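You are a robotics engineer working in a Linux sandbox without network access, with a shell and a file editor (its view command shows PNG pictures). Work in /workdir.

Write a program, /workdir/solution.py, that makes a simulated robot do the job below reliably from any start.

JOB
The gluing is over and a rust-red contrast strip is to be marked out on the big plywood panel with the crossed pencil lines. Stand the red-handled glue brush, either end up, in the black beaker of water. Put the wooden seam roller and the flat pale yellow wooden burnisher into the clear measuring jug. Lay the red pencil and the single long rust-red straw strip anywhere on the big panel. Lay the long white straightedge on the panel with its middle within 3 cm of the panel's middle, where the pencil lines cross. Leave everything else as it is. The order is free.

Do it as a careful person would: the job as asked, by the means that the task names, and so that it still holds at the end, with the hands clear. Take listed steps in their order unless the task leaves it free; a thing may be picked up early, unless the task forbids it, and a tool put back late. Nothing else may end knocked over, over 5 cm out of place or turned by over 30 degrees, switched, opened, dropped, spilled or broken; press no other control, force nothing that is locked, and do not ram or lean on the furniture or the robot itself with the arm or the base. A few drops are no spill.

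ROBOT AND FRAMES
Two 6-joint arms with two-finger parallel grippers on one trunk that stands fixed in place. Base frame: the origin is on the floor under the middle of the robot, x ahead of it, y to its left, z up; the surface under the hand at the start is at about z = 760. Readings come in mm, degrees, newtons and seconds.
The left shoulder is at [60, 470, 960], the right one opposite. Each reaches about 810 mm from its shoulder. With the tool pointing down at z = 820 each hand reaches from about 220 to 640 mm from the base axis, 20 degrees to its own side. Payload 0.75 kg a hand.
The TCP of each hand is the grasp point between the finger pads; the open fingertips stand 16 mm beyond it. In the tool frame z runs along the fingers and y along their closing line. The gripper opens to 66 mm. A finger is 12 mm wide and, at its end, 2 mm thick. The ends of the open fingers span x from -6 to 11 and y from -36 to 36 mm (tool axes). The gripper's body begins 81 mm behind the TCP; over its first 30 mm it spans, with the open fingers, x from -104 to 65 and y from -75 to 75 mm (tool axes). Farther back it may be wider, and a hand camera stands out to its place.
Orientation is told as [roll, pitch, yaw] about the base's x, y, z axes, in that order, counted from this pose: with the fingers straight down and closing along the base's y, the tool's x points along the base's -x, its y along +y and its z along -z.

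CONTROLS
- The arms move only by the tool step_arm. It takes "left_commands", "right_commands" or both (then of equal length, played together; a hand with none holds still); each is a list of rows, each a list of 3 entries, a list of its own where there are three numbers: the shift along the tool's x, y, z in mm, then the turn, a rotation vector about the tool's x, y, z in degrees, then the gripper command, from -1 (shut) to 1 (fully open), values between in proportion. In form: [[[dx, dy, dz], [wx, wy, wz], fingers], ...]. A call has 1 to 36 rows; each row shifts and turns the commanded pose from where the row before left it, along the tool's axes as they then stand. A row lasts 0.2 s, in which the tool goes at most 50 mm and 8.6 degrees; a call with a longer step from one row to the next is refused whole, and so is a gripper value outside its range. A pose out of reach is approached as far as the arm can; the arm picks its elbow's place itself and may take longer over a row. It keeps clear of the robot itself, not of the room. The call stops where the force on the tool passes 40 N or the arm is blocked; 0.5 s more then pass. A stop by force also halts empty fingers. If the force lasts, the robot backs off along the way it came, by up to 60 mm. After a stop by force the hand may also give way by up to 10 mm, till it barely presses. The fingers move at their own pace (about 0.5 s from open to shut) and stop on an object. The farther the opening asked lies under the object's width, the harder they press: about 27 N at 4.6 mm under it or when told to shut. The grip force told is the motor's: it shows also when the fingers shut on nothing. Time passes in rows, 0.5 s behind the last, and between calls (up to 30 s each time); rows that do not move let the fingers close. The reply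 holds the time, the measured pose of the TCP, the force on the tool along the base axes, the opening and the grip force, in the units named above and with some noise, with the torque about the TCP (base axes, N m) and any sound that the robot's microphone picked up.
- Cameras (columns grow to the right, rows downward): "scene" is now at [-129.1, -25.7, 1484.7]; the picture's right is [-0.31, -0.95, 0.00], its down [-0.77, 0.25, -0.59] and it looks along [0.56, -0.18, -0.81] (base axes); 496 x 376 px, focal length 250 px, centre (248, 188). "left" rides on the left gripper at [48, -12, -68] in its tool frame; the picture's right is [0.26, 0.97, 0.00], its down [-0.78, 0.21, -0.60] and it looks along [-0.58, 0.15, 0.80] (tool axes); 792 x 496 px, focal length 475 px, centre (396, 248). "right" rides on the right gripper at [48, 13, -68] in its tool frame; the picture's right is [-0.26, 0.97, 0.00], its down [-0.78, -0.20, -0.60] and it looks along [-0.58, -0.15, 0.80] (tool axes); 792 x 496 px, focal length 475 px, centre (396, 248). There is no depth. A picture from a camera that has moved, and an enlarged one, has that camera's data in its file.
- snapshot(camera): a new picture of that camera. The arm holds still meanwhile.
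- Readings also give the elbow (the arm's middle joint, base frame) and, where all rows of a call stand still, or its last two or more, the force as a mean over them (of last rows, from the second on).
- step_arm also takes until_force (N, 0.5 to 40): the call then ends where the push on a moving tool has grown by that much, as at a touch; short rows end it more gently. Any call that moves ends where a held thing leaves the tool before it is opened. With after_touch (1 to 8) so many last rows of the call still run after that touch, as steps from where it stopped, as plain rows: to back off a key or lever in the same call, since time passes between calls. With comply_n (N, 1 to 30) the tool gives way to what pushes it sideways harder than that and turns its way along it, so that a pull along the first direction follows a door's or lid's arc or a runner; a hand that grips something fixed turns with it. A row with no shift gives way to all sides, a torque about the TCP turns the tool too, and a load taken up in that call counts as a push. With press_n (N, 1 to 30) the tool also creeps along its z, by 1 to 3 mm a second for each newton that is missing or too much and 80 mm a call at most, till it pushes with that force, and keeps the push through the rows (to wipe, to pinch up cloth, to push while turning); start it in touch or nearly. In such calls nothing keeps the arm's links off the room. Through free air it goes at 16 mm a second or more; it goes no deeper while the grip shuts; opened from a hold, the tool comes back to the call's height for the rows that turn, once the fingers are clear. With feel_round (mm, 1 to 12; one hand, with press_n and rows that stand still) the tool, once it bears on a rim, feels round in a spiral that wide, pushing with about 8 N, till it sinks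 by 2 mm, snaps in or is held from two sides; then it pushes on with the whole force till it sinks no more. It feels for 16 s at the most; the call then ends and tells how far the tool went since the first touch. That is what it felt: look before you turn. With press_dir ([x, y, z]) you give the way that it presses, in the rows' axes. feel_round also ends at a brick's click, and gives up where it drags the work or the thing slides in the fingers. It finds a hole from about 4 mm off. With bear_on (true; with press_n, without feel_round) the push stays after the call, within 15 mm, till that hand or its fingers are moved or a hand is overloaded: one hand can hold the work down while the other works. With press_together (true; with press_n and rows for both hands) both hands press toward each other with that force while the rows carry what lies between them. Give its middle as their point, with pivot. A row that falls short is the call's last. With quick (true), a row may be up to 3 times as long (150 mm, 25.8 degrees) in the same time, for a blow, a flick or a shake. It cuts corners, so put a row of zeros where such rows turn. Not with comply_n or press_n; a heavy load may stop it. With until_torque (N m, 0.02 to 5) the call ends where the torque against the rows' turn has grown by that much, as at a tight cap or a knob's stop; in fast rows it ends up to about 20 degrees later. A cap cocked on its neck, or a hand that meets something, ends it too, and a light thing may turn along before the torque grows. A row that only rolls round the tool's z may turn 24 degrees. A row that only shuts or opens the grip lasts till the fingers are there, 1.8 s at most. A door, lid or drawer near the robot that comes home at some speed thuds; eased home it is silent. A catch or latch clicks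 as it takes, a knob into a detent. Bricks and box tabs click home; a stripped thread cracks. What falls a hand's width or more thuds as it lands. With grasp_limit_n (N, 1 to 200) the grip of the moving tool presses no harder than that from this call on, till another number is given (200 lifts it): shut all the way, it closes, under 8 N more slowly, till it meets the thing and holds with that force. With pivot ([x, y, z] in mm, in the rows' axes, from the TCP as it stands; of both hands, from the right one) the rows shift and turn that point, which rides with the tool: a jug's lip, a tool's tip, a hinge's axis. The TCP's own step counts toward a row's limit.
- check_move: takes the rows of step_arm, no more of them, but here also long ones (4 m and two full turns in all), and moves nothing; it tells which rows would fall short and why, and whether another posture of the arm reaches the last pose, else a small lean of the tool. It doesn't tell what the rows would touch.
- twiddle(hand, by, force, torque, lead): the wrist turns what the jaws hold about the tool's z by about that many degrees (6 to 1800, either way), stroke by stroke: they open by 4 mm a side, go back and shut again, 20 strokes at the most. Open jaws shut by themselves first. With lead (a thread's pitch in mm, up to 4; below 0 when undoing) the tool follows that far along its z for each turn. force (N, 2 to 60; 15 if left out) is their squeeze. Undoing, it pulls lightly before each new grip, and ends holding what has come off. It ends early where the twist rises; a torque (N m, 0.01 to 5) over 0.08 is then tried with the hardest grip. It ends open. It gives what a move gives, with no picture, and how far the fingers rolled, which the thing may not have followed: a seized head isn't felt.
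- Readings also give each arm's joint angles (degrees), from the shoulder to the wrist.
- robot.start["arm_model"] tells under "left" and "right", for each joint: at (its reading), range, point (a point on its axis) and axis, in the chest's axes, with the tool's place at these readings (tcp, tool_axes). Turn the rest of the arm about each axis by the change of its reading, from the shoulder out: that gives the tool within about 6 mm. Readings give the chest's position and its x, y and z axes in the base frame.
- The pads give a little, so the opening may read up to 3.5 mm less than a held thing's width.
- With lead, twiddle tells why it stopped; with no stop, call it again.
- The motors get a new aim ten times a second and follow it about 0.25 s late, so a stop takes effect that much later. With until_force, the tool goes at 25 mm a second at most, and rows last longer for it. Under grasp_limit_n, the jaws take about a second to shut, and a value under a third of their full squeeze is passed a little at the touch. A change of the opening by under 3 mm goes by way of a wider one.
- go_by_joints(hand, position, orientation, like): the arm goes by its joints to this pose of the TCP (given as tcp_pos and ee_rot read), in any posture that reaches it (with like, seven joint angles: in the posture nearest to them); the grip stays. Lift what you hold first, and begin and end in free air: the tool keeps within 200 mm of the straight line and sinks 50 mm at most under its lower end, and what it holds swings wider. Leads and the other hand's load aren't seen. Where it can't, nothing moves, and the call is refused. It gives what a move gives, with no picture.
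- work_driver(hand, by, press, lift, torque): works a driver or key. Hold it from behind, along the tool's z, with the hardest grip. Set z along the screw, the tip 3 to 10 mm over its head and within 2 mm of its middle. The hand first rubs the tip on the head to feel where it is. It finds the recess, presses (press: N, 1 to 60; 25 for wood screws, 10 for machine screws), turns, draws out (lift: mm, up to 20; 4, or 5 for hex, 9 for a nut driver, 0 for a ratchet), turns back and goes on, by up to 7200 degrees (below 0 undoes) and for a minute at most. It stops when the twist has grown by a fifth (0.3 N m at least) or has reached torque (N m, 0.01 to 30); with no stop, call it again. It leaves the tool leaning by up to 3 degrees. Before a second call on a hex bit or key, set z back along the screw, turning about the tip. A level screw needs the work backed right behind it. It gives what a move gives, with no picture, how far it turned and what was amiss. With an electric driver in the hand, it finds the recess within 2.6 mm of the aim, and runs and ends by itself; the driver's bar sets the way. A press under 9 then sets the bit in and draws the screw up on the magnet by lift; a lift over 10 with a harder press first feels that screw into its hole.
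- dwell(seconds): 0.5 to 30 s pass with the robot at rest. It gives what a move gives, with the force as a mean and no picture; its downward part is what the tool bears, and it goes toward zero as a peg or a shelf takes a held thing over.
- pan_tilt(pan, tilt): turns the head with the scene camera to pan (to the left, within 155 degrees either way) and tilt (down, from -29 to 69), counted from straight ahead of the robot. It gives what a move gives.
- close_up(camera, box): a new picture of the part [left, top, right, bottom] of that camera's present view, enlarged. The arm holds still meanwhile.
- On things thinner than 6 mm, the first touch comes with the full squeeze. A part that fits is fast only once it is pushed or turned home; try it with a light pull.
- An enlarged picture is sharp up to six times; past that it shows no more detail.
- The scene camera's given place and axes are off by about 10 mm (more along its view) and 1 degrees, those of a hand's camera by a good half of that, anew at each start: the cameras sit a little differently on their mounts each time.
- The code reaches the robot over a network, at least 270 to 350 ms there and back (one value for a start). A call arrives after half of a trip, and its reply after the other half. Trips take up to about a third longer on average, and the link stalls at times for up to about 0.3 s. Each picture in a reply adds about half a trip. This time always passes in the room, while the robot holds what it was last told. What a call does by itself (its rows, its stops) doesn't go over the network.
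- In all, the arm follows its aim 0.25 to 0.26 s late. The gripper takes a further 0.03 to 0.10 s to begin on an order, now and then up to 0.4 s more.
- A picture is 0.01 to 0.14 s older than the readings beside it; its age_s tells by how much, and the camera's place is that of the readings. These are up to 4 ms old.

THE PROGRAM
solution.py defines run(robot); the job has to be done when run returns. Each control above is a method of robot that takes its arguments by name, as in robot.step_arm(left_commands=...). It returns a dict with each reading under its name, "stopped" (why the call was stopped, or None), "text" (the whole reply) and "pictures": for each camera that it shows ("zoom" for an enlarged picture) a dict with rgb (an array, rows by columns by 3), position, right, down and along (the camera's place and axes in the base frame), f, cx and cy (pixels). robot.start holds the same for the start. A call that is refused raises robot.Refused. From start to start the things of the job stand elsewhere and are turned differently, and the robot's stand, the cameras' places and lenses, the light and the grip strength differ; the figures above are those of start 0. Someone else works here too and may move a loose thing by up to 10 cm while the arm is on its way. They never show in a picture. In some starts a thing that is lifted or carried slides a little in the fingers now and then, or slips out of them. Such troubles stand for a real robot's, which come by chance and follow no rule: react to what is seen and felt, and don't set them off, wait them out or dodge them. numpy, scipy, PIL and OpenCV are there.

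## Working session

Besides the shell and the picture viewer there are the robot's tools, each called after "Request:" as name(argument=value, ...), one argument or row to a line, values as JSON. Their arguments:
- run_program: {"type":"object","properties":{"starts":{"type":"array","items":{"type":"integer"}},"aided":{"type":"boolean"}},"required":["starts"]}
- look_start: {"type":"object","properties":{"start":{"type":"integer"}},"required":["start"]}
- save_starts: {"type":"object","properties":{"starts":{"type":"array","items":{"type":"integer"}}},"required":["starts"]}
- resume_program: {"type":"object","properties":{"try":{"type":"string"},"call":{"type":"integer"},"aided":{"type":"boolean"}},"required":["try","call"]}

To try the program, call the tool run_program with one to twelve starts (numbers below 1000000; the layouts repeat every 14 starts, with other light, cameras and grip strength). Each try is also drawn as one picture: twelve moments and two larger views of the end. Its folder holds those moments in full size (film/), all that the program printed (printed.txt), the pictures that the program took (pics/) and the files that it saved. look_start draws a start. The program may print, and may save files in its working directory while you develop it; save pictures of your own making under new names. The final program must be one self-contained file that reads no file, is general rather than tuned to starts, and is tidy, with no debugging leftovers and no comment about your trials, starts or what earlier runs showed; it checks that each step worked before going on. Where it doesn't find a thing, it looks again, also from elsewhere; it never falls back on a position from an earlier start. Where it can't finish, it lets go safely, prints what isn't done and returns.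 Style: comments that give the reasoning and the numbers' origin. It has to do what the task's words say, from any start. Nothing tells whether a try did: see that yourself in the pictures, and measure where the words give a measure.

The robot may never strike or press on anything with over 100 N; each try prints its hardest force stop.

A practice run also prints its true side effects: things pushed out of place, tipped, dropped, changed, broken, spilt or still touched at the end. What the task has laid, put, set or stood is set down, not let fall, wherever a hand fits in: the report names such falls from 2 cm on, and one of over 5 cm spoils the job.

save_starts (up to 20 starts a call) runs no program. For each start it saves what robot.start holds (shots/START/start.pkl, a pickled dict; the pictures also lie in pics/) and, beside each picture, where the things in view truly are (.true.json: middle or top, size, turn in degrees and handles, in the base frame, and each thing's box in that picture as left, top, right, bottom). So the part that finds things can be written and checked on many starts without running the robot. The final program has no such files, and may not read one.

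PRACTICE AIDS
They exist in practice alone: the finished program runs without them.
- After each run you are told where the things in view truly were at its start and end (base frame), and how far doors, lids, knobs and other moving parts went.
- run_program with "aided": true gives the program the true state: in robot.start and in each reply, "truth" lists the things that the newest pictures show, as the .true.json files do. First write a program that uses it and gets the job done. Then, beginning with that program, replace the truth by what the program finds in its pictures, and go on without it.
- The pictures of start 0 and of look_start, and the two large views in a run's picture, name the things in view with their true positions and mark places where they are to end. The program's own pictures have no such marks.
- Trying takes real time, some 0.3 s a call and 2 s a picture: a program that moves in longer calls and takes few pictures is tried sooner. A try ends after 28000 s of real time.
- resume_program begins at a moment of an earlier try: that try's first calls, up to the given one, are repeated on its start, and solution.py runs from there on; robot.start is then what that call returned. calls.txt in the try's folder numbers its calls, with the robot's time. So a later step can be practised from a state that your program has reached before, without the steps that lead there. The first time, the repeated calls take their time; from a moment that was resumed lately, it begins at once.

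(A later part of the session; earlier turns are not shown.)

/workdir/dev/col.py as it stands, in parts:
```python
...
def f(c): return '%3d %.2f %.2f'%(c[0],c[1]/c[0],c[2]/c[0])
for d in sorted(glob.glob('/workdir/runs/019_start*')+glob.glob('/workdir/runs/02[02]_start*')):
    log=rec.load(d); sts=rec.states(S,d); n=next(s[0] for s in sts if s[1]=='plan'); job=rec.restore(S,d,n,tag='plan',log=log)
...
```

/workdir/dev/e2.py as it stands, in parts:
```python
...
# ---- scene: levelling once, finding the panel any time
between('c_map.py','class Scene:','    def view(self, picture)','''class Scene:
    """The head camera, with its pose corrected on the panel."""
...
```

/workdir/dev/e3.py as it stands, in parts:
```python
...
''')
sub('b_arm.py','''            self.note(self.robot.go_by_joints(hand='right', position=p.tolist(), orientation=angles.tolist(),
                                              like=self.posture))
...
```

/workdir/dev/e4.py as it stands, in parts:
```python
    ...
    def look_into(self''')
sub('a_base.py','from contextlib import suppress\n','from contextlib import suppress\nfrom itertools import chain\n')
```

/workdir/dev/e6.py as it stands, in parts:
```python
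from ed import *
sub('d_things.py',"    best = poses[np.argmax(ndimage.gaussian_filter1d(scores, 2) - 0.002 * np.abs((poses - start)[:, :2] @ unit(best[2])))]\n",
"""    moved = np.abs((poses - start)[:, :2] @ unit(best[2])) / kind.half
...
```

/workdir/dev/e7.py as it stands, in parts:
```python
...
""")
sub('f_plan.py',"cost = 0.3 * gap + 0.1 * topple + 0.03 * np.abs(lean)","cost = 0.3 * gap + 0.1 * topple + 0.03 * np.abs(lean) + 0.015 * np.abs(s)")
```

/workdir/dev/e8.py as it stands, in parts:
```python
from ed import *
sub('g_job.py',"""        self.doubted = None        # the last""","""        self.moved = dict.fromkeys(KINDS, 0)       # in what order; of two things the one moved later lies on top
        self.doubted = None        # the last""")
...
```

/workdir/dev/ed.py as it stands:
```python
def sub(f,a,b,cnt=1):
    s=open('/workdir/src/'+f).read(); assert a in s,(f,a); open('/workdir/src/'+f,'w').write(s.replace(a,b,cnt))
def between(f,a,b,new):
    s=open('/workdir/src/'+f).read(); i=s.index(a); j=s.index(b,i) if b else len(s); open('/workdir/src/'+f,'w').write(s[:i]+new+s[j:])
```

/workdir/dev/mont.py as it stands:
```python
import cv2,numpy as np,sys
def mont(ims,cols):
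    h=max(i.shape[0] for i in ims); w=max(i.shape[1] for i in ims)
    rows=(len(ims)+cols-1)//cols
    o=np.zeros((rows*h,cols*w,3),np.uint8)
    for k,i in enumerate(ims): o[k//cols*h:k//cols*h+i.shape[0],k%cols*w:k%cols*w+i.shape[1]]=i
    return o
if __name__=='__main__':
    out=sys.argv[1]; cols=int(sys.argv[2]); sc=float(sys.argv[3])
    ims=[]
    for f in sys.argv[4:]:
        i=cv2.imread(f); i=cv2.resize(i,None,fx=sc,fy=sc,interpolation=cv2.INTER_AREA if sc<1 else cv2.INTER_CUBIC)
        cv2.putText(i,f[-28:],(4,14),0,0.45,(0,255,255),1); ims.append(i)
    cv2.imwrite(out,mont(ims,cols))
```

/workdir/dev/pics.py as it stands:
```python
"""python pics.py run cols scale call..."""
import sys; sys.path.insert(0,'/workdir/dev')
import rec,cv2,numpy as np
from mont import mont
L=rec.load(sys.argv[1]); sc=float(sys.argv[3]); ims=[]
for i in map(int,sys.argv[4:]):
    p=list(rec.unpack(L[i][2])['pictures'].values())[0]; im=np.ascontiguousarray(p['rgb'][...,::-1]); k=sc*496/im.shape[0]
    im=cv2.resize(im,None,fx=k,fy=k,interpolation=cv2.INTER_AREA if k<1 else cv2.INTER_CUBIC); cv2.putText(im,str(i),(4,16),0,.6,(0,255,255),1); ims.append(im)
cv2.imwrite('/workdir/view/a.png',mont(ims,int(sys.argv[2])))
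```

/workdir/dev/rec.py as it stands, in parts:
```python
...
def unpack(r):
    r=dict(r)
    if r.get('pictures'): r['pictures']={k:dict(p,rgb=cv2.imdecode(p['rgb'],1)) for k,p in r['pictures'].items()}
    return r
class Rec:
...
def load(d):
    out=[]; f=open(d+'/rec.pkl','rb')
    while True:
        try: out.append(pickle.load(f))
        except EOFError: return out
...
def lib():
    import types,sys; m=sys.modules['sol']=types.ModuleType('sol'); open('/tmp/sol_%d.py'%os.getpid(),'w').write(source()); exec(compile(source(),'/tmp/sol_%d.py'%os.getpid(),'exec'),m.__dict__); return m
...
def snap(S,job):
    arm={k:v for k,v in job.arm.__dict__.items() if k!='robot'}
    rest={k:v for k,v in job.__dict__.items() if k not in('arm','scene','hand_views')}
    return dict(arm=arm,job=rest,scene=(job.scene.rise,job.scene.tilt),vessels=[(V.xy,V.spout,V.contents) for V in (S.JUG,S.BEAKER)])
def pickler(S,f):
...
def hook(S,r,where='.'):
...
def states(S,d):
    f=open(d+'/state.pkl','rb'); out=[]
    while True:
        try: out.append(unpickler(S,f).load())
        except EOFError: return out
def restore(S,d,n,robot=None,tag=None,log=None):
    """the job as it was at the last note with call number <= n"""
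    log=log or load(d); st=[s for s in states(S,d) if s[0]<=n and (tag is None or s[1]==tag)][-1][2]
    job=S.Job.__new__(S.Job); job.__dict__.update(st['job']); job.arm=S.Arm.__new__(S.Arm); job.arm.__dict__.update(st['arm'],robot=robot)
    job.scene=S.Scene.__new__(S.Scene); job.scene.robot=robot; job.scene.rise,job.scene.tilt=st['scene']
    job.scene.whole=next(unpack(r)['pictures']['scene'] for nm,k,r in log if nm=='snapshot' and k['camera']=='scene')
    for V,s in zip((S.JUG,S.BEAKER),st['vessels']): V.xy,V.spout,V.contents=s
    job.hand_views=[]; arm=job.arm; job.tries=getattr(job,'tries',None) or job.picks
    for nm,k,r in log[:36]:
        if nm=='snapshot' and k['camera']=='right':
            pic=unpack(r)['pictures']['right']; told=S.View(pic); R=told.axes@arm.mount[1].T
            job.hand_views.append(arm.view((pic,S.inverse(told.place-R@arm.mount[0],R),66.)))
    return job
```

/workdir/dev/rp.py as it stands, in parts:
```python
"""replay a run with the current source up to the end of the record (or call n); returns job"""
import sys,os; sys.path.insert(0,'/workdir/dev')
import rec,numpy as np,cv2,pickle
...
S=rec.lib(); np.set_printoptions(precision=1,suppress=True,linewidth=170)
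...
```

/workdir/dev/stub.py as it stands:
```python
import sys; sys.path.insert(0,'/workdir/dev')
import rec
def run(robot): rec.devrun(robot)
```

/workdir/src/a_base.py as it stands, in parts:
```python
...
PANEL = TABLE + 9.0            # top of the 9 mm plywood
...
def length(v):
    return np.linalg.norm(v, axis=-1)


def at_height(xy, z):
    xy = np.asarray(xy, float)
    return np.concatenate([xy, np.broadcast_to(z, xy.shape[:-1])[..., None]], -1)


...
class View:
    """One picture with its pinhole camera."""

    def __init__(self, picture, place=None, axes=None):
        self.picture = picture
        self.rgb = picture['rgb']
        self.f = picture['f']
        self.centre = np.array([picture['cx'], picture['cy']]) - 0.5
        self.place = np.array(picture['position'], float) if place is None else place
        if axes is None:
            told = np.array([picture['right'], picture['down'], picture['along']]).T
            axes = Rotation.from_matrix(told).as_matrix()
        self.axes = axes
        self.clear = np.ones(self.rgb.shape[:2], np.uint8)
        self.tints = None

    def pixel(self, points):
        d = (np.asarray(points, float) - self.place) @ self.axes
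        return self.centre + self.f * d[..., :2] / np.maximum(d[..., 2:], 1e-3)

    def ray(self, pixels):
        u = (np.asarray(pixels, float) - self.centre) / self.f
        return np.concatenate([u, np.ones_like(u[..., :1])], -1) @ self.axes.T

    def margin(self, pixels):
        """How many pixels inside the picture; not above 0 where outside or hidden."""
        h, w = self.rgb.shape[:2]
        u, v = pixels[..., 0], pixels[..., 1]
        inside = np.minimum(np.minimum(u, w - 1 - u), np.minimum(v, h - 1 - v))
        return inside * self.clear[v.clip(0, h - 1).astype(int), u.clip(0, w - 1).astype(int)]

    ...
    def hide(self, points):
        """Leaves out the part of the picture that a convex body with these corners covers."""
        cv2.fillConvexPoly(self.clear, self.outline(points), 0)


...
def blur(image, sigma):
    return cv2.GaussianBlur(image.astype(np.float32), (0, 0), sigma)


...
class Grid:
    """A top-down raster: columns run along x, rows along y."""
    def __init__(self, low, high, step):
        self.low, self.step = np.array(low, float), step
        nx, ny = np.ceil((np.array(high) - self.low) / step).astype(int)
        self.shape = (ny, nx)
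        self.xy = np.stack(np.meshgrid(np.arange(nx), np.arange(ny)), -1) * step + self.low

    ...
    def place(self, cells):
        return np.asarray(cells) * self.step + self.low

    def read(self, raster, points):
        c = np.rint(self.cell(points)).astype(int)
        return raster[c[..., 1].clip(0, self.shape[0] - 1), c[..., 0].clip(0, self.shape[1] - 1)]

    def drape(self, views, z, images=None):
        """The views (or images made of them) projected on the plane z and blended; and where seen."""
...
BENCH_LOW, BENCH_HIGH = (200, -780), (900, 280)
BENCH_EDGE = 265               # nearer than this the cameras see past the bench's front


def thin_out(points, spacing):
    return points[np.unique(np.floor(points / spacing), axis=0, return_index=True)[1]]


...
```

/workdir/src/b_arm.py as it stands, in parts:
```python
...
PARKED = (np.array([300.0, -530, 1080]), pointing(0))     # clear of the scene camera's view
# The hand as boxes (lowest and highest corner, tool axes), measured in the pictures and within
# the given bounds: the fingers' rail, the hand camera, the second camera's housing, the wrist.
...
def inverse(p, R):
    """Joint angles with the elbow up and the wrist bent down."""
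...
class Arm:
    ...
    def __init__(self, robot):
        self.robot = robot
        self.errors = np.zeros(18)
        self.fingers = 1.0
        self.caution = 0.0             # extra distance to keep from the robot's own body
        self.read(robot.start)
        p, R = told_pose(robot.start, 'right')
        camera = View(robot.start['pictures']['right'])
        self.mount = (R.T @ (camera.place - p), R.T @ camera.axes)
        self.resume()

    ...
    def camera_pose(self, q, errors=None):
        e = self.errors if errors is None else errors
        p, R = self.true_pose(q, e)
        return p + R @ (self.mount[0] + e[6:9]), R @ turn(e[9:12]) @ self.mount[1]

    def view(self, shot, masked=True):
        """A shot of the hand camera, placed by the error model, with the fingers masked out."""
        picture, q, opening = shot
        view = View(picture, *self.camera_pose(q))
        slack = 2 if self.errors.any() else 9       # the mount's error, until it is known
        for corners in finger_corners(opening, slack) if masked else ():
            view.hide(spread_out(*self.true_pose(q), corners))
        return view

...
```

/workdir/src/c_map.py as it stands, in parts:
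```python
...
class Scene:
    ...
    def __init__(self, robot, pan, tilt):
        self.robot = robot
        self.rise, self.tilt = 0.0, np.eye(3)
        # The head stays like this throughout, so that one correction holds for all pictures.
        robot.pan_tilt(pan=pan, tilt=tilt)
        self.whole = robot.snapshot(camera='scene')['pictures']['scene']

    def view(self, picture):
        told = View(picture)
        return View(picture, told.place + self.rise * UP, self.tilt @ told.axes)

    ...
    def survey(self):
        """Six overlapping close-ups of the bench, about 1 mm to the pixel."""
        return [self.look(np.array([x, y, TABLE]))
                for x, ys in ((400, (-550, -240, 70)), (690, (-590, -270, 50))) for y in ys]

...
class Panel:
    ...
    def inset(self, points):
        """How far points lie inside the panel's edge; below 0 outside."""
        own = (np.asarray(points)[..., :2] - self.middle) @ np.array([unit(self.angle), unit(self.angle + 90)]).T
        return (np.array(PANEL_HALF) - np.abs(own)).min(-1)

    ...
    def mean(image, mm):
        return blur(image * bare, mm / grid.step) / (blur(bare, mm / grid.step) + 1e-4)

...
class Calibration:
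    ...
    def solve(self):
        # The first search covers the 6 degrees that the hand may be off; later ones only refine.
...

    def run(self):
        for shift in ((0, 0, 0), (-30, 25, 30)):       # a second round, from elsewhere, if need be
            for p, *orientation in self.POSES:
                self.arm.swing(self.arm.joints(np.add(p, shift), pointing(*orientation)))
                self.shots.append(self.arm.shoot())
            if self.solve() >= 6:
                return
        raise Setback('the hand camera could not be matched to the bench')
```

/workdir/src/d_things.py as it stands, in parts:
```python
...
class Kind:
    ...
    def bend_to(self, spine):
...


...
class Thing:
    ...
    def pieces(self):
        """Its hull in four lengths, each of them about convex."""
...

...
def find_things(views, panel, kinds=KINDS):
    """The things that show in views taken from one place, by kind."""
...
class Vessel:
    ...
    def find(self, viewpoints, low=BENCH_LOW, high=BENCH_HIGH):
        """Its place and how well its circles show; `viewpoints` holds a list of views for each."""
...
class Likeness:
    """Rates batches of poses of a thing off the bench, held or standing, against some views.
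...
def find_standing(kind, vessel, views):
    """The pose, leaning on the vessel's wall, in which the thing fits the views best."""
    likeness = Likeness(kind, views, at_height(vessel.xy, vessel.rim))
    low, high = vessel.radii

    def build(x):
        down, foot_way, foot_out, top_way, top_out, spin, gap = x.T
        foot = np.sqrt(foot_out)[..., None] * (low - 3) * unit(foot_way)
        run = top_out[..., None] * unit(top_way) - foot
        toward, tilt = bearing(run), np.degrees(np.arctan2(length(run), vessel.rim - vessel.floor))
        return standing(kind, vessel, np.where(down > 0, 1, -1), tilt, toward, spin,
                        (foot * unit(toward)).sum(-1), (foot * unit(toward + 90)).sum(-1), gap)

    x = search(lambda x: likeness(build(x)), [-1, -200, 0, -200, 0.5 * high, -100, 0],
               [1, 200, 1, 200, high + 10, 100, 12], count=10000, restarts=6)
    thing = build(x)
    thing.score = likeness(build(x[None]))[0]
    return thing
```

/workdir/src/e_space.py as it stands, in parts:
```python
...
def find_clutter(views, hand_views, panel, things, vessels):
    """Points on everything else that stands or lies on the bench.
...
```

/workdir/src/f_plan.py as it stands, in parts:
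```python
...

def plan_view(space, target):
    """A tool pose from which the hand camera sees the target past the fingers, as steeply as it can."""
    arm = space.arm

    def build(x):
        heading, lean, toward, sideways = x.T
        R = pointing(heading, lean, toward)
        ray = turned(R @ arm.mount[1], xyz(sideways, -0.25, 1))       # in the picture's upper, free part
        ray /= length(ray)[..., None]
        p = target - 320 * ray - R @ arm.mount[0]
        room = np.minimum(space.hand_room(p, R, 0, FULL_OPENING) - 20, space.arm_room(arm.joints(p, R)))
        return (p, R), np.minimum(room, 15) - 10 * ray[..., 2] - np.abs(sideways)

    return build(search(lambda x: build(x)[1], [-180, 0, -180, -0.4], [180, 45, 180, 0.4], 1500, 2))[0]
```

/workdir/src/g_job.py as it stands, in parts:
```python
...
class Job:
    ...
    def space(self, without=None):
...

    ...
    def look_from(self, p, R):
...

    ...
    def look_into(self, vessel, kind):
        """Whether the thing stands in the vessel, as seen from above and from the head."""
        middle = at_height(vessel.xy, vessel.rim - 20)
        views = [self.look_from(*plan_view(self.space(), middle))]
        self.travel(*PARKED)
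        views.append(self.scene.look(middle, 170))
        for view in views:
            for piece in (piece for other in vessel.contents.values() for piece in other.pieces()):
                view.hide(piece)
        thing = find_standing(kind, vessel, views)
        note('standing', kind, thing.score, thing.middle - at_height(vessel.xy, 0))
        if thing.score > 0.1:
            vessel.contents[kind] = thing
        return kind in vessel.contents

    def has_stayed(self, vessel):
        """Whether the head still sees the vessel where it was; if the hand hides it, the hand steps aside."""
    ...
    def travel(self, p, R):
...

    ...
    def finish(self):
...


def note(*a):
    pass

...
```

View /workdir/view/a.png

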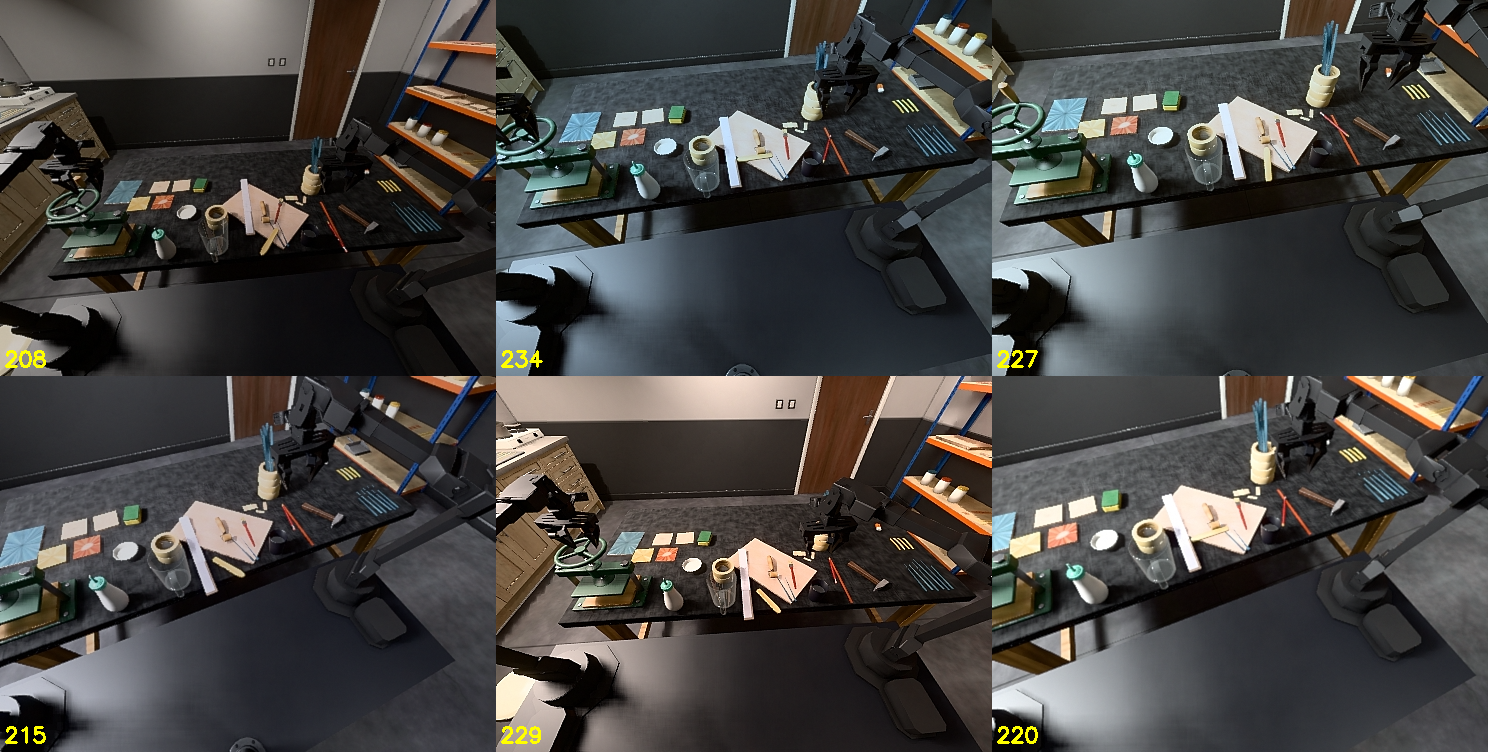

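```bash
cd /workdir/dev; cat > e9.py <<'E'
from ed import *
sub('a_base.py','''    def __init__(self, picture, place=None, axes=None):
        self.picture = picture
        self.rgb = picture['rgb']
''','''    def __init__(self, picture, place=None, axes=None, gains=1.0):
        self.picture = picture
        self.rgb = np.rint(picture['rgb'] * np.float32(gains)).clip(0, 255).astype(np.uint8)
''')
sub('a_base.py','''def thin_out(''','''def white_balance(views):
    """Gains that undo a camera's colour cast and exposure, judged on the largest bright patch: the panel."""
    grid = Grid(BENCH_LOW, BENCH_HIGH, 4)
    rgb = grid.drape(views, PANEL)[0]
    level = blur(rgb.mean(2), 80 / grid.step)
    near = length(grid.xy - grid.place(cv2.minMaxLoc(level)[3])) < 150
    colour = np.median(rgb[near & (rgb.mean(2) >= 0.8 * level.max())], 0)
    gains = PLYWOOD / np.maximum(colour, 1)
    return np.where(colour > 252, gains.min(), gains)      # a channel that is cut off tells nothing


def thin_out(''')
sub('a_base.py','''BENCH_EDGE = 265 ''','''PLYWOOD = (240, 204, 185)      # the panel's colour in a neutral picture; all colour limits go with this
BENCH_EDGE = 265 ''')
sub('b_arm.py','view = View(picture, *self.camera_pose(q))','view = View(picture, *self.camera_pose(q), self.gains)')
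sub('b_arm.py','''        self.errors = np.zeros(18)
''','''        self.errors = np.zeros(18)
        self.gains = 1.0               # the hand camera's white balance
''')
sub('c_map.py','self.tilt @ told.axes)','self.tilt @ told.axes, self.gains)')
sub('c_map.py','self.rise, self.tilt = 0.0, np.eye(3)','self.rise, self.tilt, self.gains = 0.0, np.eye(3), 1.0')
sub('c_map.py','''        self.whole = robot.snapshot(camera='scene')['pictures']['scene']
''','''        self.whole = robot.snapshot(camera='scene')['pictures']['scene']
        self.gains = white_balance([self.view(self.whole)])
''')
sub('c_map.py','''            if self.solve() >= 6:''','''            self.arm.gains = self.arm.gains * white_balance([self.arm.view(shot) for shot in self.shots])
            if self.solve() >= 6:''')
E
python e9.py; sed -n '/^# What the right arm can/,+4p' ../src/a_base.py
python - <<'E'
import re
s=open('rec.py').read()
s=s.replace("scene=(job.scene.rise,job.scene.tilt),","scene=(job.scene.rise,job.scene.tilt),")
s=s.replace("""    for V,s in zip((S.JUG,S.BEAKER),st['vessels'])""","""    job.scene.gains=1.0; job.arm.gains=1.0
    if wb: job.scene.gains=S.white_balance([job.scene.view(job.scene.whole)])
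    for V,s in zip((S.JUG,S.BEAKER),st['vessels'])""")
s=s.replace("tag=None,log=None):","tag=None,log=None,wb=True):")
s=s.replace("""            job.hand_views.append(arm.view((pic,S.inverse(told.place-R@arm.mount[0],R),66.)))
    return job""","""            shots.append((pic,S.inverse(told.place-R@arm.mount[0],R),66.))
    if wb: arm.gains=S.white_balance([arm.view(s) for s in shots])
    job.hand_views=[arm.view(s) for s in shots]
    return job""").replace("job.hand_views=[]; arm=job.arm;","shots=[]; arm=job.arm;")
open('rec.py','w').write(s)
E
cat > wb.py <<'E'
import sys,glob; sys.path.insert(0,'/workdir/dev')
from rp import *
def med(views,P):
    out=[]
    for v in views:
        px=v.pixel(P); ok=v.margin(px)>4
        if ok.any(): out.append(v.rgb[tuple(np.rint(px[ok]).astype(int).T[::-1])])
    return np.median(np.concatenate(out),0)
for d in sorted(glob.glob('/workdir/runs/019_start*')+glob.glob('/workdir/runs/02[02]_start*'))[int(sys.argv[1])::2]:
    log=rec.load(d); sts=rec.states(S,d); n0=sts[0][0]; n=next(s[0] for s in sts if s[1]=='plan')
    out=[d[-2:]]
    for wb in (0,1):
        job=rec.restore(S,d,n,tag='plan',log=log,wb=wb); S.STRAW.bend_to(0*S.STRAW.spine)
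        views=[job.scene.view(rec.unpack(log[j][2])['pictures']['zoom']) for j in range(n0-5,n0+1)]
        th=S.find_things(views,job.panel); cl=S.find_clutter(views,job.hand_views,job.panel,th.values(),(S.JUG,S.BEAKER))
        out+=[' '.join('%2d'%(100*th[k].score if k in th else 0) for k in S.KINDS),'v %2d %2d'%tuple(100*V.find([views])[1] for V in(S.JUG,S.BEAKER)),'c %4d'%len(cl),'|']
    g=S.Grid(S.BENCH_LOW,S.BENCH_HIGH,6); P=S.at_height(g.xy[job.panel.inset(g.xy)>10],S.PANEL)
    print(*out,med(views,P).astype(int),med(job.hand_views,P).astype(int),flush=True)
E
python wb.py 0 > /tmp/w0.txt 2>&1 & python wb.py 1 > /tmp/w1.txt 2>&1; wait; sort /tmp/w0.txt /tmp/w1.txt
```

```text
# What the right arm can work on, with room around it.
BENCH_LOW, BENCH_HIGH = (200, -780), (900, 280)
PLYWOOD = (240, 204, 185)      # the panel's colour in a neutral picture; all colour limits go with this
BENCH_EDGE = 265               # nearer than this the cameras see past the bench's front

70 73 90 91 81 87 78 v 53 34 c 2722 | 69 88 91 80 87 79 v 53 35 c 2705 | [237 196 175] [237 200 180]
71 72 69 61 86 82 74 v 56 37 c 3140 | 72 71 61 85 82 74 v 56 37 c 3127 | [236 196 175] [225 190 174]
72 72 89 85 89 89 84 v 47 37 c 3130 | 75 91 86 89 90 85 v 48 37 c 3096 | [224 197 174] [240 204 185]
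73 68 86 87 87 83 80 v 53 35 c 3531 | 69 86 88 85 85 79 v 54 36 c 3438 | [234 195 172] [213 192 176]
74 74 92 73 84 90 90 v 55 43 c 2559 | 74 92 73 83 89 90 v 55 43 c 2536 | [225 185 164] [240 203 185]
75 76 90 78 78 82 79 v 59 36 c 3085 | 79 90 81 80 83 79 v 59 36 c 3083 | [231 188 166] [237 202 184]
76 71 89 84 87 88 79 v 55 38 c 3668 | 73 87 86 87 88 78 v 55 37 c 3629 | [233 194 174] [235 197 179]
77 75 80 80 78 84 80 v 58 38 c 2638 | 73 78 79 76 84 81 v 58 38 c 2590 | [211 184 163] [232 196 178]
78 72 82 87 83 82 92 v 53 38 c 2562 | 72 79 87 83 82 92 v 53 38 c 2662 | [239 199 178] [252 212 192]
79 65 91 78 73 75 68 v 54 37 c 2752 | 72 91 82 71 75 68 v 54 37 c 2651 | [218 175 150] [220 194 176]
80 67 65 89 86 89 84 v 55 35 c 3228 | 65 59 89 83 89 83 v 55 35 c 3240 | [239 196 174] [241 204 186]
81 74 69 89 86 88 82 v 50 36 c 3449 | 72 69 89 85 86 86 v 51 36 c 3327 | [222 194 174] [240 202 184]
82 73 90 86 84 83 81 v 55 39 c 2608 | 73 89 86 83 83 81 v 55 40 c 2550 | [233 194 174] [226 193 175]
83 77 91 76 83 87 92 v 56 38 c 2547 | 78 91 76 82 87 92 v 56 38 c 2535 | [227 185 164] [243 207 188]
84 66 91 91 84 87 76 v 55 41 c 2657 | 63 91 90 83 86 79 v 56 42 c 2659 | [198 183 169] [229 195 179]
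85 73 83 74 86 82 77 v 56 36 c 3187 | 72 79 74 85 82 77 v 57 36 c 3192 | [234 195 175] [249 209 189]
86 72 89 84 88 90 90 v 46 35 c 3096 | 74 88 85 87 90 90 v 46 35 c 3100 | [233 193 170] [234 197 178]
87 73 88 88 87 84 78 v 51 36 c 3489 | 72 88 87 86 85 79 v 53 36 c 3514 | [224 192 171] [243 206 187]
88 76 92 68 86 90 87 v 57 40 c 2753 | 76 92 69 65 90 87 v 57 40 c 2656 | [237 191 166] [206 192 171]
89 75 90 84 84 83 80 v 47 35 c 3093 | 75 89 84 82 82 80 v 47 36 c 3096 | [224 196 178] [239 204 185]
90 71 87 84 89 88 78 v 53 38 c 3389 | 74 88 85 88 87 78 v 54 38 c 3716 | [224 196 176] [253 207 189]
91 78 82 78 80 83 78 v 53 37 c 2682 | 77 80 77 79 83 80 v 54 38 c 2641 | [223 185 161] [240 203 184]
92 76 85 85 86 83 92 v 53 40 c 2599 | 79 84 85 84 82 92 v 54 40 c 2506 | [220 178 154] [218 197 179]
93 75 89 81  0 78 65 v 56 36 c 2744 | 73 89 81 78 78 65 v 56 37 c 2393 | [228 184 163] [239 201 182]
95 70 74 87 84 88 88 v 63 32 c 3247 | 69 73 87 84 86 91 v 63 35 c 3178 | [219 194 171] [230 201 183]
96 76 89 85 83 85 80 v 55 43 c 2581 | 77 89 85 85 85 81 v 54 43 c 2567 | [227 188 166] [243 206 187]
```

```bash
cd /workdir/dev; cat > col3.py <<'E'
import sys,glob; sys.path.insert(0,'/workdir/dev')
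from rp import *
def med(v,P):
    px=v.pixel(P); ok=v.margin(px)>4
    if ok.sum()<60: return '      -      '
    c=np.median(v.rgb[tuple(np.rint(px[ok]).astype(int).T[::-1])],0); return '%3d %.2f %.2f'%(c[0],c[1]/c[0],c[2]/c[0])
for d in sys.argv[1:]:
    log=rec.load(d); sts=rec.states(S,d); n=next(s[0] for s in sts if s[1]=='plan'); job=rec.restore(S,d,n,tag='plan',log=log,wb=0); arm=job.arm
    g=S.Grid(S.BENCH_LOW,S.BENCH_HIGH,5); ins=job.panel.inset(g.xy); P=S.at_height(g.xy[ins>10],S.PANEL); B=S.at_height(g.xy[(ins<-20)&(g.xy[...,0]>300)&(g.xy[...,1]<0)],S.TABLE)
    print(d)
    for i,(nm,k,r) in enumerate(log[:100]):
        if nm in('close_up','snapshot'):
            pic=list(rec.unpack(r)['pictures'].values())[0]
            if k['camera']=='scene': v=job.scene.view(pic)
            else:
                told=S.View(pic); R=told.axes@arm.mount[1].T; v=arm.view((pic,S.inverse(told.place-R@arm.mount[0],R),66.))
            if i<42 or k['camera']=='right' or 'ply' and med(v,P).strip()!='-': print(i,nm[:4],k['camera'][:2],med(v,P),'|',med(v,B),'| mean',v.rgb.mean((0,1)).astype(int))
E
python col3.py ../runs/022_start93 | head -50
```

```text
../runs/022_start93
4 snap sc 255 0.82 0.72 |  46 0.89 0.80 | mean [70 61 55]
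5 clos sc       -       |  74 0.92 0.86 | mean [71 60 55]
6 clos sc 254 0.80 0.70 |  32 0.89 0.84 | mean [104  82  71]
7 clos sc 242 0.80 0.68 |  16 0.94 0.88 | mean [69 58 50]
8 clos sc       -       |  33 0.91 0.82 | mean [61 50 40]
9 clos sc 244 0.78 0.66 |  33 0.91 0.88 | mean [124  98  82]
10 clos sc 249 0.80 0.68 |  39 0.92 0.87 | mean [113  96  83]
12 snap ri 146 0.89 0.83 |  25 1.04 1.00 | mean [29 28 26]
14 snap ri 165 0.87 0.80 |  19 1.05 1.05 | mean [41 36 33]
16 snap ri 165 0.88 0.80 |  28 1.04 1.00 | mean [46 41 37]
18 snap ri 155 0.87 0.79 |  25 1.02 1.04 | mean [66 59 54]
20 snap ri 157 0.88 0.80 | 100 0.90 0.82 | mean [55 51 46]
22 snap ri       -       |   8 1.00 1.12 | mean [40 38 35]
24 snap ri 158 0.87 0.79 |  13 0.92 0.85 | mean [54 49 46]
26 snap ri 153 0.88 0.81 |  15 1.00 1.00 | mean [43 38 35]
28 snap ri 167 0.89 0.83 |  26 1.04 1.04 | mean [31 29 27]
30 snap ri 136 0.87 0.79 |  16 1.00 1.00 | mean [32 29 27]
32 snap ri       -       |  14 1.07 1.07 | mean [17 17 17]
34 clos sc       -       |  45 0.91 0.84 | mean [46 38 34]
35 clos sc 232 0.78 0.67 |  19 0.89 0.84 | mean [92 72 60]
36 clos sc 242 0.80 0.68 |  16 0.91 0.88 | mean [73 61 52]
37 clos sc       -       |  33 0.91 0.82 | mean [59 50 40]
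38 clos sc 244 0.79 0.66 |  33 0.94 0.88 | mean [117  94  78]
39 clos sc 249 0.80 0.68 |  38 0.92 0.89 | mean [111  95  82]
42 snap ri 156 0.88 0.82 |  24 1.04 1.00 | mean [29 27 25]
45 snap ri 158 0.87 0.80 |  18 1.00 1.00 | mean [37 33 30]
48 snap ri 156 0.88 0.79 |  26 1.00 1.00 | mean [42 38 34]
51 snap ri 164 0.88 0.80 |  27 1.04 1.04 | mean [71 63 58]
54 snap ri 151 0.87 0.79 |  17 0.94 1.00 | mean [76 67 61]
59 snap ri 134 0.82 0.65 |  13 0.69 0.46 | mean [80 66 56]
65 snap ri  72 0.73 0.48 |  14 0.79 0.71 | mean [76 62 52]
66 clos sc 210 0.78 0.65 |  26 0.92 0.85 | mean [141 111  95]
69 snap ri  79 0.73 0.44 |       -       | mean [83 67 56]
70 clos sc 190 0.77 0.63 |  30 0.90 0.83 | mean [153 120 102]
78 clos sc 232 0.79 0.67 |  19 0.89 0.84 | mean [92 72 60]
79 clos sc 241 0.79 0.68 |  16 0.91 0.88 | mean [73 61 52]
81 clos sc 246 0.79 0.67 |  33 0.94 0.88 | mean [118  94  79]
82 clos sc 249 0.80 0.68 |  38 0.92 0.89 | mean [111  95  82]
85 snap ri 147 0.88 0.82 |  22 1.05 1.00 | mean [27 25 23]
88 snap ri 155 0.87 0.80 |  17 1.00 1.00 | mean [36 32 29]
91 snap ri 151 0.87 0.79 |  25 1.00 1.00 | mean [40 36 33]
94 snap ri 162 0.88 0.80 |  27 1.00 1.04 | mean [69 62 56]
97 snap ri 151 0.87 0.78 |  12 1.00 1.00 | mean [69 62 57]
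```

```bash
cd /workdir/dev; python - <<'E'
from ed import *
sub('c_map.py','white_balance([self.view(self.whole)])','white_balance(self.survey())')
s=open('rec.py').read()
s=s.replace("S.white_balance([job.scene.view(job.scene.whole)])","S.white_balance([job.scene.view(unpack(r)['pictures']['zoom']) for nm,k,r in [e for e in log if e[0]=='close_up'][:6]])")
s=s.replace("""    for nm,k,r in log[:36]:
        if nm=='snapshot' and k['camera']=='right':""","""    for nm,k,r in log[:50]:
        if nm=='snapshot' and k['camera']=='right' and len(shots)<11:""")
open('rec.py','w').write(s)
E
python wb.py 0 > /tmp/w0.txt 2>&1 & python wb.py 1 > /tmp/w1.txt 2>&1; wait; sort /tmp/w0.txt /tmp/w1.txt | cut -d'|' -f2- | paste -d' ' <(sort /tmp/w0.txt /tmp/w1.txt | cut -c1-2) -
```

```text
70  69 90 91 82 87 78 v 53 34 c 2693 | [239 201 181] [237 200 180]
71  71 67 61 86 82 74 v 56 37 c 3123 | [239 201 183] [225 190 174]
72  73 90 86 89 90 85 v 47 37 c 3116 | [234 202 182] [240 204 185]
73  68 86 87 86 84 80 v 54 35 c 3446 | [236 199 179] [213 192 176]
74  74 93 74 84 90 89 v 55 43 c 2543 | [235 198 178] [240 203 185]
75  78 91 82 83 83 79 v 59 36 c 3096 | [237 201 182] [237 202 184]
76  73 89 86 88 89 79 v 54 37 c 3659 | [238 202 183] [235 197 179]
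77  75 80 80 78 84 80 v 58 38 c 2627 | [236 198 180] [232 196 178]
78  70 73 87 84 81 92 v 53 38 c 2659 | [238 199 180] [252 212 192]
79  72 91 81 77 75 67 v 54 38 c 2711 | [232 196 175] [220 194 176]
80  65 61 89 86 89 83 v 55 35 c 3237 | [239 201 182] [241 204 186]
81  71 66 88 86 87 85 v 50 36 c 3335 | [230 201 183] [240 202 184]
82  72 89 86 83 83 81 v 55 39 c 2548 | [237 198 178] [226 193 175]
83  78 91 76 84 87 92 v 57 38 c 2540 | [236 199 181] [243 207 188]
84  59 91 91 84 84 78 v 56 42 c 2670 | [210 198 179] [229 195 179]
85  71 78 74 86 82 77 v 57 37 c 3204 | [237 201 184] [249 209 189]
86  74 90 85 89 90 90 v 46 35 c 3106 | [239 203 183] [234 197 178]
87  70 86 87 87 84 79 v 52 36 c 3483 | [239 203 186] [243 206 187]
88  74 92 67 87 90 88 v 57 40 c 2666 | [237 200 180] [206 192 171]
89  74 89 83 83 82 80 v 47 36 c 3089 | [236 200 182] [239 204 185]
90  72 87 84 88 88 78 v 54 38 c 3690 | [234 202 184] [253 207 189]
91  77 81 77 80 82 79 v 53 37 c 2645 | [236 200 180] [240 203 184]
92  79 84 85 86 81 92 v 53 40 c 2526 | [234 198 180] [218 197 179]
93  74 90 83 79 77 65 v 56 37 c 2448 | [234 197 179] [239 201 182]
95  67 68 87 85 86 90 v 63 35 c 3200 | [227 201 182] [230 201 183]
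96  77 89 85 85 84 81 v 55 43 c 2566 | [235 197 176] [243 206 187]
```

```bash
cd /workdir/dev; grep -n "standing" ../runs/0{19,20,22}_start*/notes.txt | awk '{print $3,$4}' | sort -k2 -n | head -12 | tr '\n' ';'; echo; python - <<'E'
import sys; sys.path.insert(0,'/workdir/dev')
import rec
L=rec.load('/workdir/runs/022_start91'); print([(i,n) for i,(n,k,r) in enumerate(L) if n in('close_up','snapshot') and 120<i<132])
L=rec.load('/workdir/runs/020_start82'); print([(i,n) for i,(n,k,r) in enumerate(L) if n in('close_up','snapshot') and 131<i<142])
E
```

```text
burnishe 0.09;burnishe 0.09;burnishe 0.09;burnishe 0.10;burnishe 0.13;burnishe 0.14;burnishe 0.14;burnishe 0.19;roller 0.20;burnishe 0.23;burnishe 0.23;burnishe 0.24;
[(128, 'snapshot'), (130, 'close_up'), (131, 'close_up')]
[(139, 'snapshot'), (141, 'close_up')]
```

```bash
cd /workdir/dev; cat > e10.py <<'E'
from ed import *
sub('a_base.py','''    return np.where(colour > 252, gains.min(), gains)      # a channel that is cut off tells nothing
''','''    # Where red is cut off it may be any brighter, so it is left as it is, and green is not lowered.
    return np.r_[1, gains[1:] / gains[:2].min()] if colour[0] > 252 else gains
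''')
sub('a_base.py','''PLYWOOD = (240, 204, 185)      # the panel's colour in a neutral picture; all colour limits go with this
BENCH_EDGE = 265               # nearer than this the cameras see past the bench's front
''','''BENCH_EDGE = 265               # nearer than this the cameras see past the bench's front
PLYWOOD = (240, 204, 185)      # the panel's colour in a neutral picture; all colour limits go with this
''')
sub('d_things.py','''    likeness = Likeness(kind, views, at_height(vessel.xy, vessel.rim))
''','''    for view in views:
        for piece in (piece for other in vessel.contents.values() for piece in other.pieces()):
            view.hide(piece)
    likeness = Likeness(kind, views, at_height(vessel.xy, vessel.rim))
''')
sub('g_job.py','''        for view in views:
            for piece in (piece for other in vessel.contents.values() for piece in other.pieces()):
                view.hide(piece)
        thing = find_standing(kind, vessel, views)
''','''        thing = find_standing(kind, vessel, views)
        if thing.score < 0.2:      # it may be seen end-on, or be hidden by what else is in there
            note('unsure', kind, thing.score)
            views.append(self.look_from(*plan_view(self.space(), middle, views)))
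            self.travel(*PARKED)
            thing = max(thing, find_standing(kind, vessel, views), key=lambda thing: thing.score)
''')
sub('f_plan.py','''def plan_view(space, target):
    """A tool pose from which the hand camera sees the target past the fingers, as steeply as it can."""
''','''def plan_view(space, target, earlier=()):
    """A tool pose from which the hand camera sees the target past the fingers, as steeply as it can.

    It keeps about 40 degrees away from the lines of sight of the `earlier` views.
    """
''')
sub('f_plan.py','''        return (p, R), np.minimum(room, 15) - 10 * ray[..., 2] - np.abs(sideways)
''','''        alike = sum(np.maximum(0.7 - length(ray - sight / length(sight)), 0)
                    for sight in (target - view.place for view in earlier))
        return (p, R), np.minimum(room, 15) - 10 * ray[..., 2] - np.abs(sideways) - 20 * alike
''')
E
python e10.py; cat > ../solution.py <<'E'
import sys; sys.path.insert(0,'/workdir/dev')
import rec
def run(robot):
    S=rec.lib(); r=rec.Rec(robot); rec.hook(S,r)
    job=rec.restore(S,'/workdir/runs/022_start91',9999,r,tag='things')
    print(job.look_into(S.JUG,S.BURNISHER), job.look_into(S.BEAKER,S.BURNISHER) )
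    job.finish()
E
tail -4 ../runs/022_start91/calls.txt; tail -5 ../runs/022_start91/notes.txt
```

```text
323 745.5 s step_arm
324 747.8 s step_arm
325 748.1 s snapshot
326 758.0 s step_arm
313 miss 0 [1.6 -0.20 2.2]
322 things [[straight 0.87] [pencil 0.78]]
322 vessel jug [365 94] 0.36
322 vessel beaker [341 -317] 0.31
325 straw 2 [[528 -207 769] 17.4 18.0]
```

Request:
resume_program(
  try="022_start91",
  call=325,
)

```text
start 91: the program crashed; ended at 767 s after 4 calls; force stops 0; side effects: none; picture: runs/025_start91/film.png
truly, at the start (base frame, mm): red glue brush middle [496.0, -388.0, 764.0], turned 162.0 degrees; black mixing beaker middle [350.0, -320.0, 803.0], turned 90.0 degrees; wooden seam roller middle [541.0, -144.0, 782.0], turned 90.0 degrees; measuring jug middle [355.0, 90.0, 832.0], turned -180.0 degrees; boxwood burnisher middle [342.0, -83.0, 769.0], turned 125.0 degrees; pencil middle [400.0, -482.0, 764.0], turned -9.0 degrees; pencilled plywood panel middle [549.0, -151.0, 765.0], turned 135.0 degrees; rust stock straw middle [450.0, -480.0, 760.0], its own corners [[590.0, -478.0, 760.0], [310.0, -473.0, 760.0], [310.0, -482.0, 760.0], [590.0, -487.0, 760.0]], 100% lying open; white straightedge middle [532.0, -11.0, 773.0], turned 90.0 degrees; press hand wheel middle [441.0, 585.0, 1016.0], turned to 0.0 degrees (shut 0.0, open 2088.0); mint nozzle cap middle [350.0, 300.0, 919.0], turned 90.0 degrees; press platen middle [435.0, 585.0, 858.0], slid to 0.0 (shut 0.0, open 58.0); white glue bottle middle [350.0, 300.0, 833.0], turned 90.0 degrees; trimmed straw wedge middle [404.0, -217.0, 769.0], its own corners [[478.0, -207.0, 769.0], [329.0, -222.0, 769.0], [330.0, -230.0, 769.0], [478.0, -208.0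, 769.0]], 100% lying open; seam roller wheel middle [475.0, -150.0, 784.0], turned to -2.9 degrees (shut 0.0, open 360.0)
truly, at the end (base frame, mm): red glue brush middle [350.0, -295.0, 843.0], turned -89.0 degrees; black mixing beaker middle [350.0, -320.0, 803.0], turned 90.0 degrees; wooden seam roller middle [370.0, 99.0, 834.0], turned 176.0 degrees; measuring jug middle [355.0, 90.0, 832.0], turned -180.0 degrees; boxwood burnisher middle [381.0, 72.0, 828.0], turned 36.0 degrees; pencil middle [516.0, -108.0, 773.0], turned 12.0 degrees; pencilled plywood panel middle [549.0, -150.0, 765.0], turned 135.0 degrees; rust stock straw middle [538.0, -209.0, 772.0], its own corners [[672.0, -170.0, 769.0], [404.0, -248.0, 769.0], [407.0, -255.0, 775.0], [673.0, -179.0, 769.0]], 100% lying open; white straightedge middle [542.0, -152.0, 773.0], turned 101.0 degrees; trimmed straw wedge middle [404.0, -219.0, 769.0], its own corners [[479.0, -213.0, 769.0], [329.0, -220.0, 769.0], [329.0, -229.0, 769.0], [479.0, -214.0, 769.0]], 100% lying open; press hand wheel middle [441.0, 585.0, 1016.0], turned to 0.0 degrees (shut 0.0, open 2088.0); seam roller wheel middle [373.0, 61.0, 779.0], turned to -119.2 degrees (shut 0.0, open 360.0); masking tape roll middle [506.0, 90.0, 814.0], turned -70.0 degrees; mint nozzle cap middle [350.0, 300.0, 919.0], turned 90.0 degrees; masking tape roll middle [506.0, 89.0, 778.0], turned 160.0 degrees; press platen middle [435.0, 585.0, 858.0], slid to 0.0 (shut 0.0, open 58.0)
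truly, parts that move: press hand wheel turns from 0 (shut) to 2088 (open) degrees: 0 at the start, 0 to 0 on the way, 0 at the end; press platen slides from 0 (shut) to 58 (open) mm: 0 at the start, 0 to 0 on the way, 0 at the end; seam roller wheel turns from 0 (shut) to 360 (open) degrees: -2.9 at the start, -119.2 to -2.9 on the way, -119.2 at the end
Traceback (most recent call last):
  File "solution.py", line 6, in run
    print(job.look_into(S.JUG,S.BURNISHER), job.look_into(S.BEAKER,S.BURNISHER) )
          ~~~~~~~~~~~~~^^^^^^^^^^^^^^^^^^^
  File "/tmp/sol_7901.py", line 1547, in look_into
    self.travel(*PARKED)
    ~~~~~~~~~~~^^^^^^^^^
  File "/tmp/sol_7901.py", line 1648, in travel
    self.arm.swing(*space.route(self.arm.joints(p, R), self.held))
    ~~~~~~~~~~~~~~^^^^^^^^^^^^^^^^^^^^^^^^^^^^^^^^^^^^^^^^^^^^^^^^
  File "/tmp/sol_7901.py", line 468, in swing
    self.follow([q for a, b in zip(stations, stations[1:]) for q in self.swing_path(a, b)])
    ~~~~~~~~~~~^^^^^^^^^^^^^^^^^^^^^^^^^^^^^^^^^^^^^^^^^^^^^^^^^^^^^^^^^^^^^^^^^^^^^^^^^^^^
  File "/tmp/sol_7901.py", line 436, in follow
    return self.play(self.rows_through(path))
           ~~~~~~~~~^^^^^^^^^^^^^^^^^^^^^^^^^
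  File "/tmp/sol_7901.py", line 417, in play
    raise Setback('the arm could not get there')
sol.Setback: the arm could not get there
```

Request:
resume_program(
  try="022_start91",
  call=322,
)

```text
start 91: the program ran to its end; ended at 810 s after 21 calls; force stops 0; side effects: none; picture: runs/026_start91/film.png
truly, at the start (base frame, mm): red glue brush middle [496.0, -388.0, 764.0], turned 162.0 degrees; black mixing beaker middle [350.0, -320.0, 803.0], turned 90.0 degrees; wooden seam roller middle [541.0, -144.0, 782.0], turned 90.0 degrees; measuring jug middle [355.0, 90.0, 832.0], turned -180.0 degrees; boxwood burnisher middle [342.0, -83.0, 769.0], turned 125.0 degrees; pencil middle [400.0, -482.0, 764.0], turned -9.0 degrees; pencilled plywood panel middle [549.0, -151.0, 765.0], turned 135.0 degrees; rust stock straw middle [450.0, -480.0, 760.0], its own corners [[590.0, -478.0, 760.0], [310.0, -473.0, 760.0], [310.0, -482.0, 760.0], [590.0, -487.0, 760.0]], 100% lying open; white straightedge middle [532.0, -11.0, 773.0], turned 90.0 degrees; press hand wheel middle [441.0, 585.0, 1016.0], turned to 0.0 degrees (shut 0.0, open 2088.0); mint nozzle cap middle [350.0, 300.0, 919.0], turned 90.0 degrees; press platen middle [435.0, 585.0, 858.0], slid to 0.0 (shut 0.0, open 58.0); white glue bottle middle [350.0, 300.0, 833.0], turned 90.0 degrees; trimmed straw wedge middle [404.0, -217.0, 769.0], its own corners [[478.0, -207.0, 769.0], [329.0, -222.0, 769.0], [330.0, -230.0, 769.0], [478.0, -208.0, 769.0]], 100% lying open; seam roller wheel middle [475.0, -150.0, 784.0], turned to -2.9 degrees (shut 0.0, open 360.0)
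truly, at the end (base frame, mm): red glue brush middle [350.0, -295.0, 843.0], turned -89.0 degrees; black mixing beaker middle [350.0, -320.0, 803.0], turned 90.0 degrees; wooden seam roller middle [370.0, 99.0, 834.0], turned 176.0 degrees; measuring jug middle [355.0, 90.0, 832.0], turned -180.0 degrees; boxwood burnisher middle [381.0, 72.0, 828.0], turned 36.0 degrees; pencil middle [516.0, -108.0, 773.0], turned 12.0 degrees; pencilled plywood panel middle [549.0, -150.0, 765.0], turned 135.0 degrees; rust stock straw middle [538.0, -209.0, 772.0], its own corners [[672.0, -170.0, 769.0], [404.0, -248.0, 769.0], [407.0, -255.0, 775.0], [673.0, -179.0, 769.0]], 100% lying open; white straightedge middle [542.0, -152.0, 773.0], turned 101.0 degrees; press hand wheel middle [441.0, 585.0, 1016.0], turned to 0.0 degrees (shut 0.0, open 2088.0); mint nozzle cap middle [350.0, 300.0, 919.0], turned 90.0 degrees; small hammer middle [454.0, -605.0, 771.0], turned 28.0 degrees; press platen middle [435.0, 585.0, 858.0], slid to 0.0 (shut 0.0, open 58.0); white glue bottle middle [350.0, 300.0, 833.0], turned 90.0 degrees; masking tape roll middle [700.0, -460.0, 886.0], turned 70.0 degrees; trimmed straw wedge middle [404.0, -219.0, 769.0], its own corners [[479.0, -213.0, 769.0], [329.0, -220.0, 769.0], [329.0, -229.0, 769.0], [479.0, -214.0, 769.0]], 100% lying open
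truly, parts that move: press hand wheel turns from 0 (shut) to 2088 (open) degrees: 0 at the start, 0 to 0 on the way, 0 at the end; press platen slides from 0 (shut) to 58 (open) mm: 0 at the start, 0 to 0 on the way, 0 at the end; seam roller wheel turns from 0 (shut) to 360 (open) degrees: -2.9 at the start, -119.2 to -2.9 on the way, -119.2 at the end
True False
```

```bash
cd /workdir; cat runs/026_start91/notes.txt; cp dev/stub.py solution.py; cd dev; python - <<'E'
import rec,subprocess
L=rec.load('/workdir/runs/026_start91'); c=[str(i) for i,(n,k,r) in enumerate(L) if n in('close_up','snapshot')]; subprocess.run(['python','pics.py','../runs/026_start91','3','0.6']+c)
E
```

```text
5 unsure burnishe 0.08
9 standing burnishe 0.14 [9.5 -19.6 833]
14 unsure burnishe -0.03
20 standing burnishe -0.02 [1.7 19.2 832]
```

View /workdir/view/a.png

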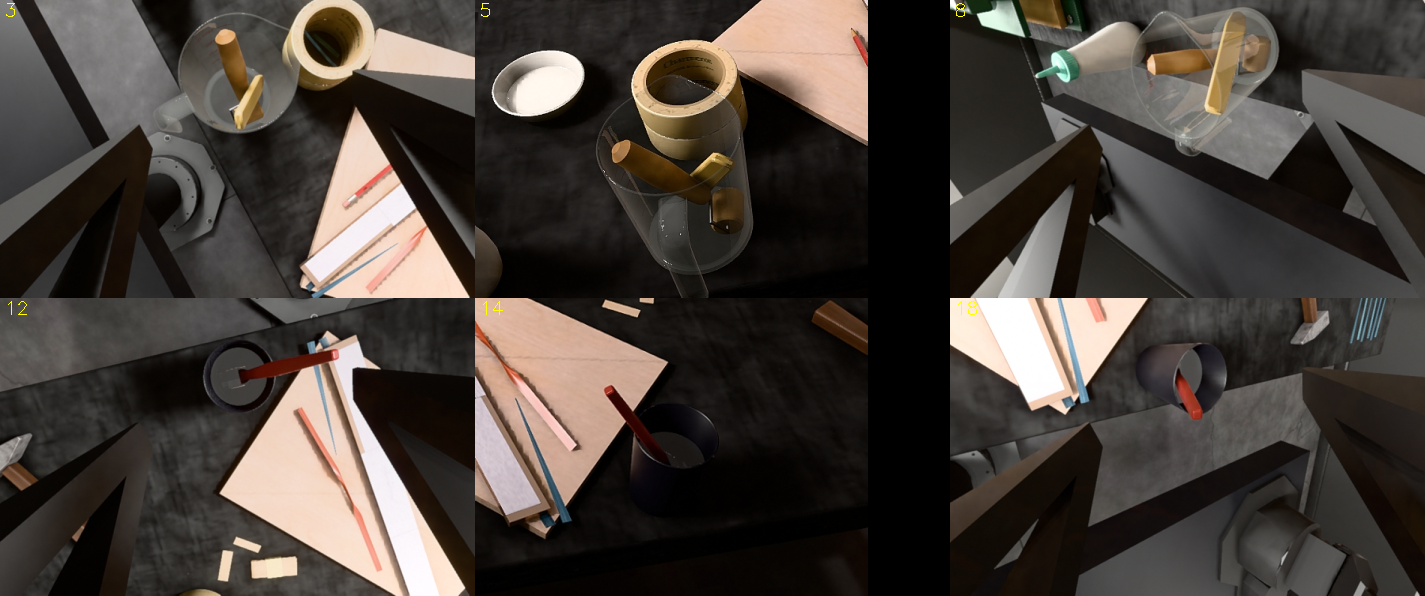

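```bash
cd /workdir/dev; python - <<'E'
from ed import *
sub('d_things.py',"    thing.score = likeness(build(x[None]))[0]\n","    thing.score = likeness(build(x[None]))[0] * len(views)      # the views' evidence adds up\n")
sub('g_job.py',"if thing.score < 0.2:      # it may","if thing.score < 0.4:      # it may")
sub('g_job.py',"            thing = max(thing, find_standing(kind, vessel, views), key=lambda thing: thing.score)\n","            thing = find_standing(kind, vessel, views)\n")
sub('g_job.py',"        if thing.score > 0.1:\n","        if thing.score > 0.2:      # what is not there scores about 0\n")
E
cat ../solution.py
```

```text
import sys; sys.path.insert(0,'/workdir/dev')
import rec
def run(robot): rec.devrun(robot)
```

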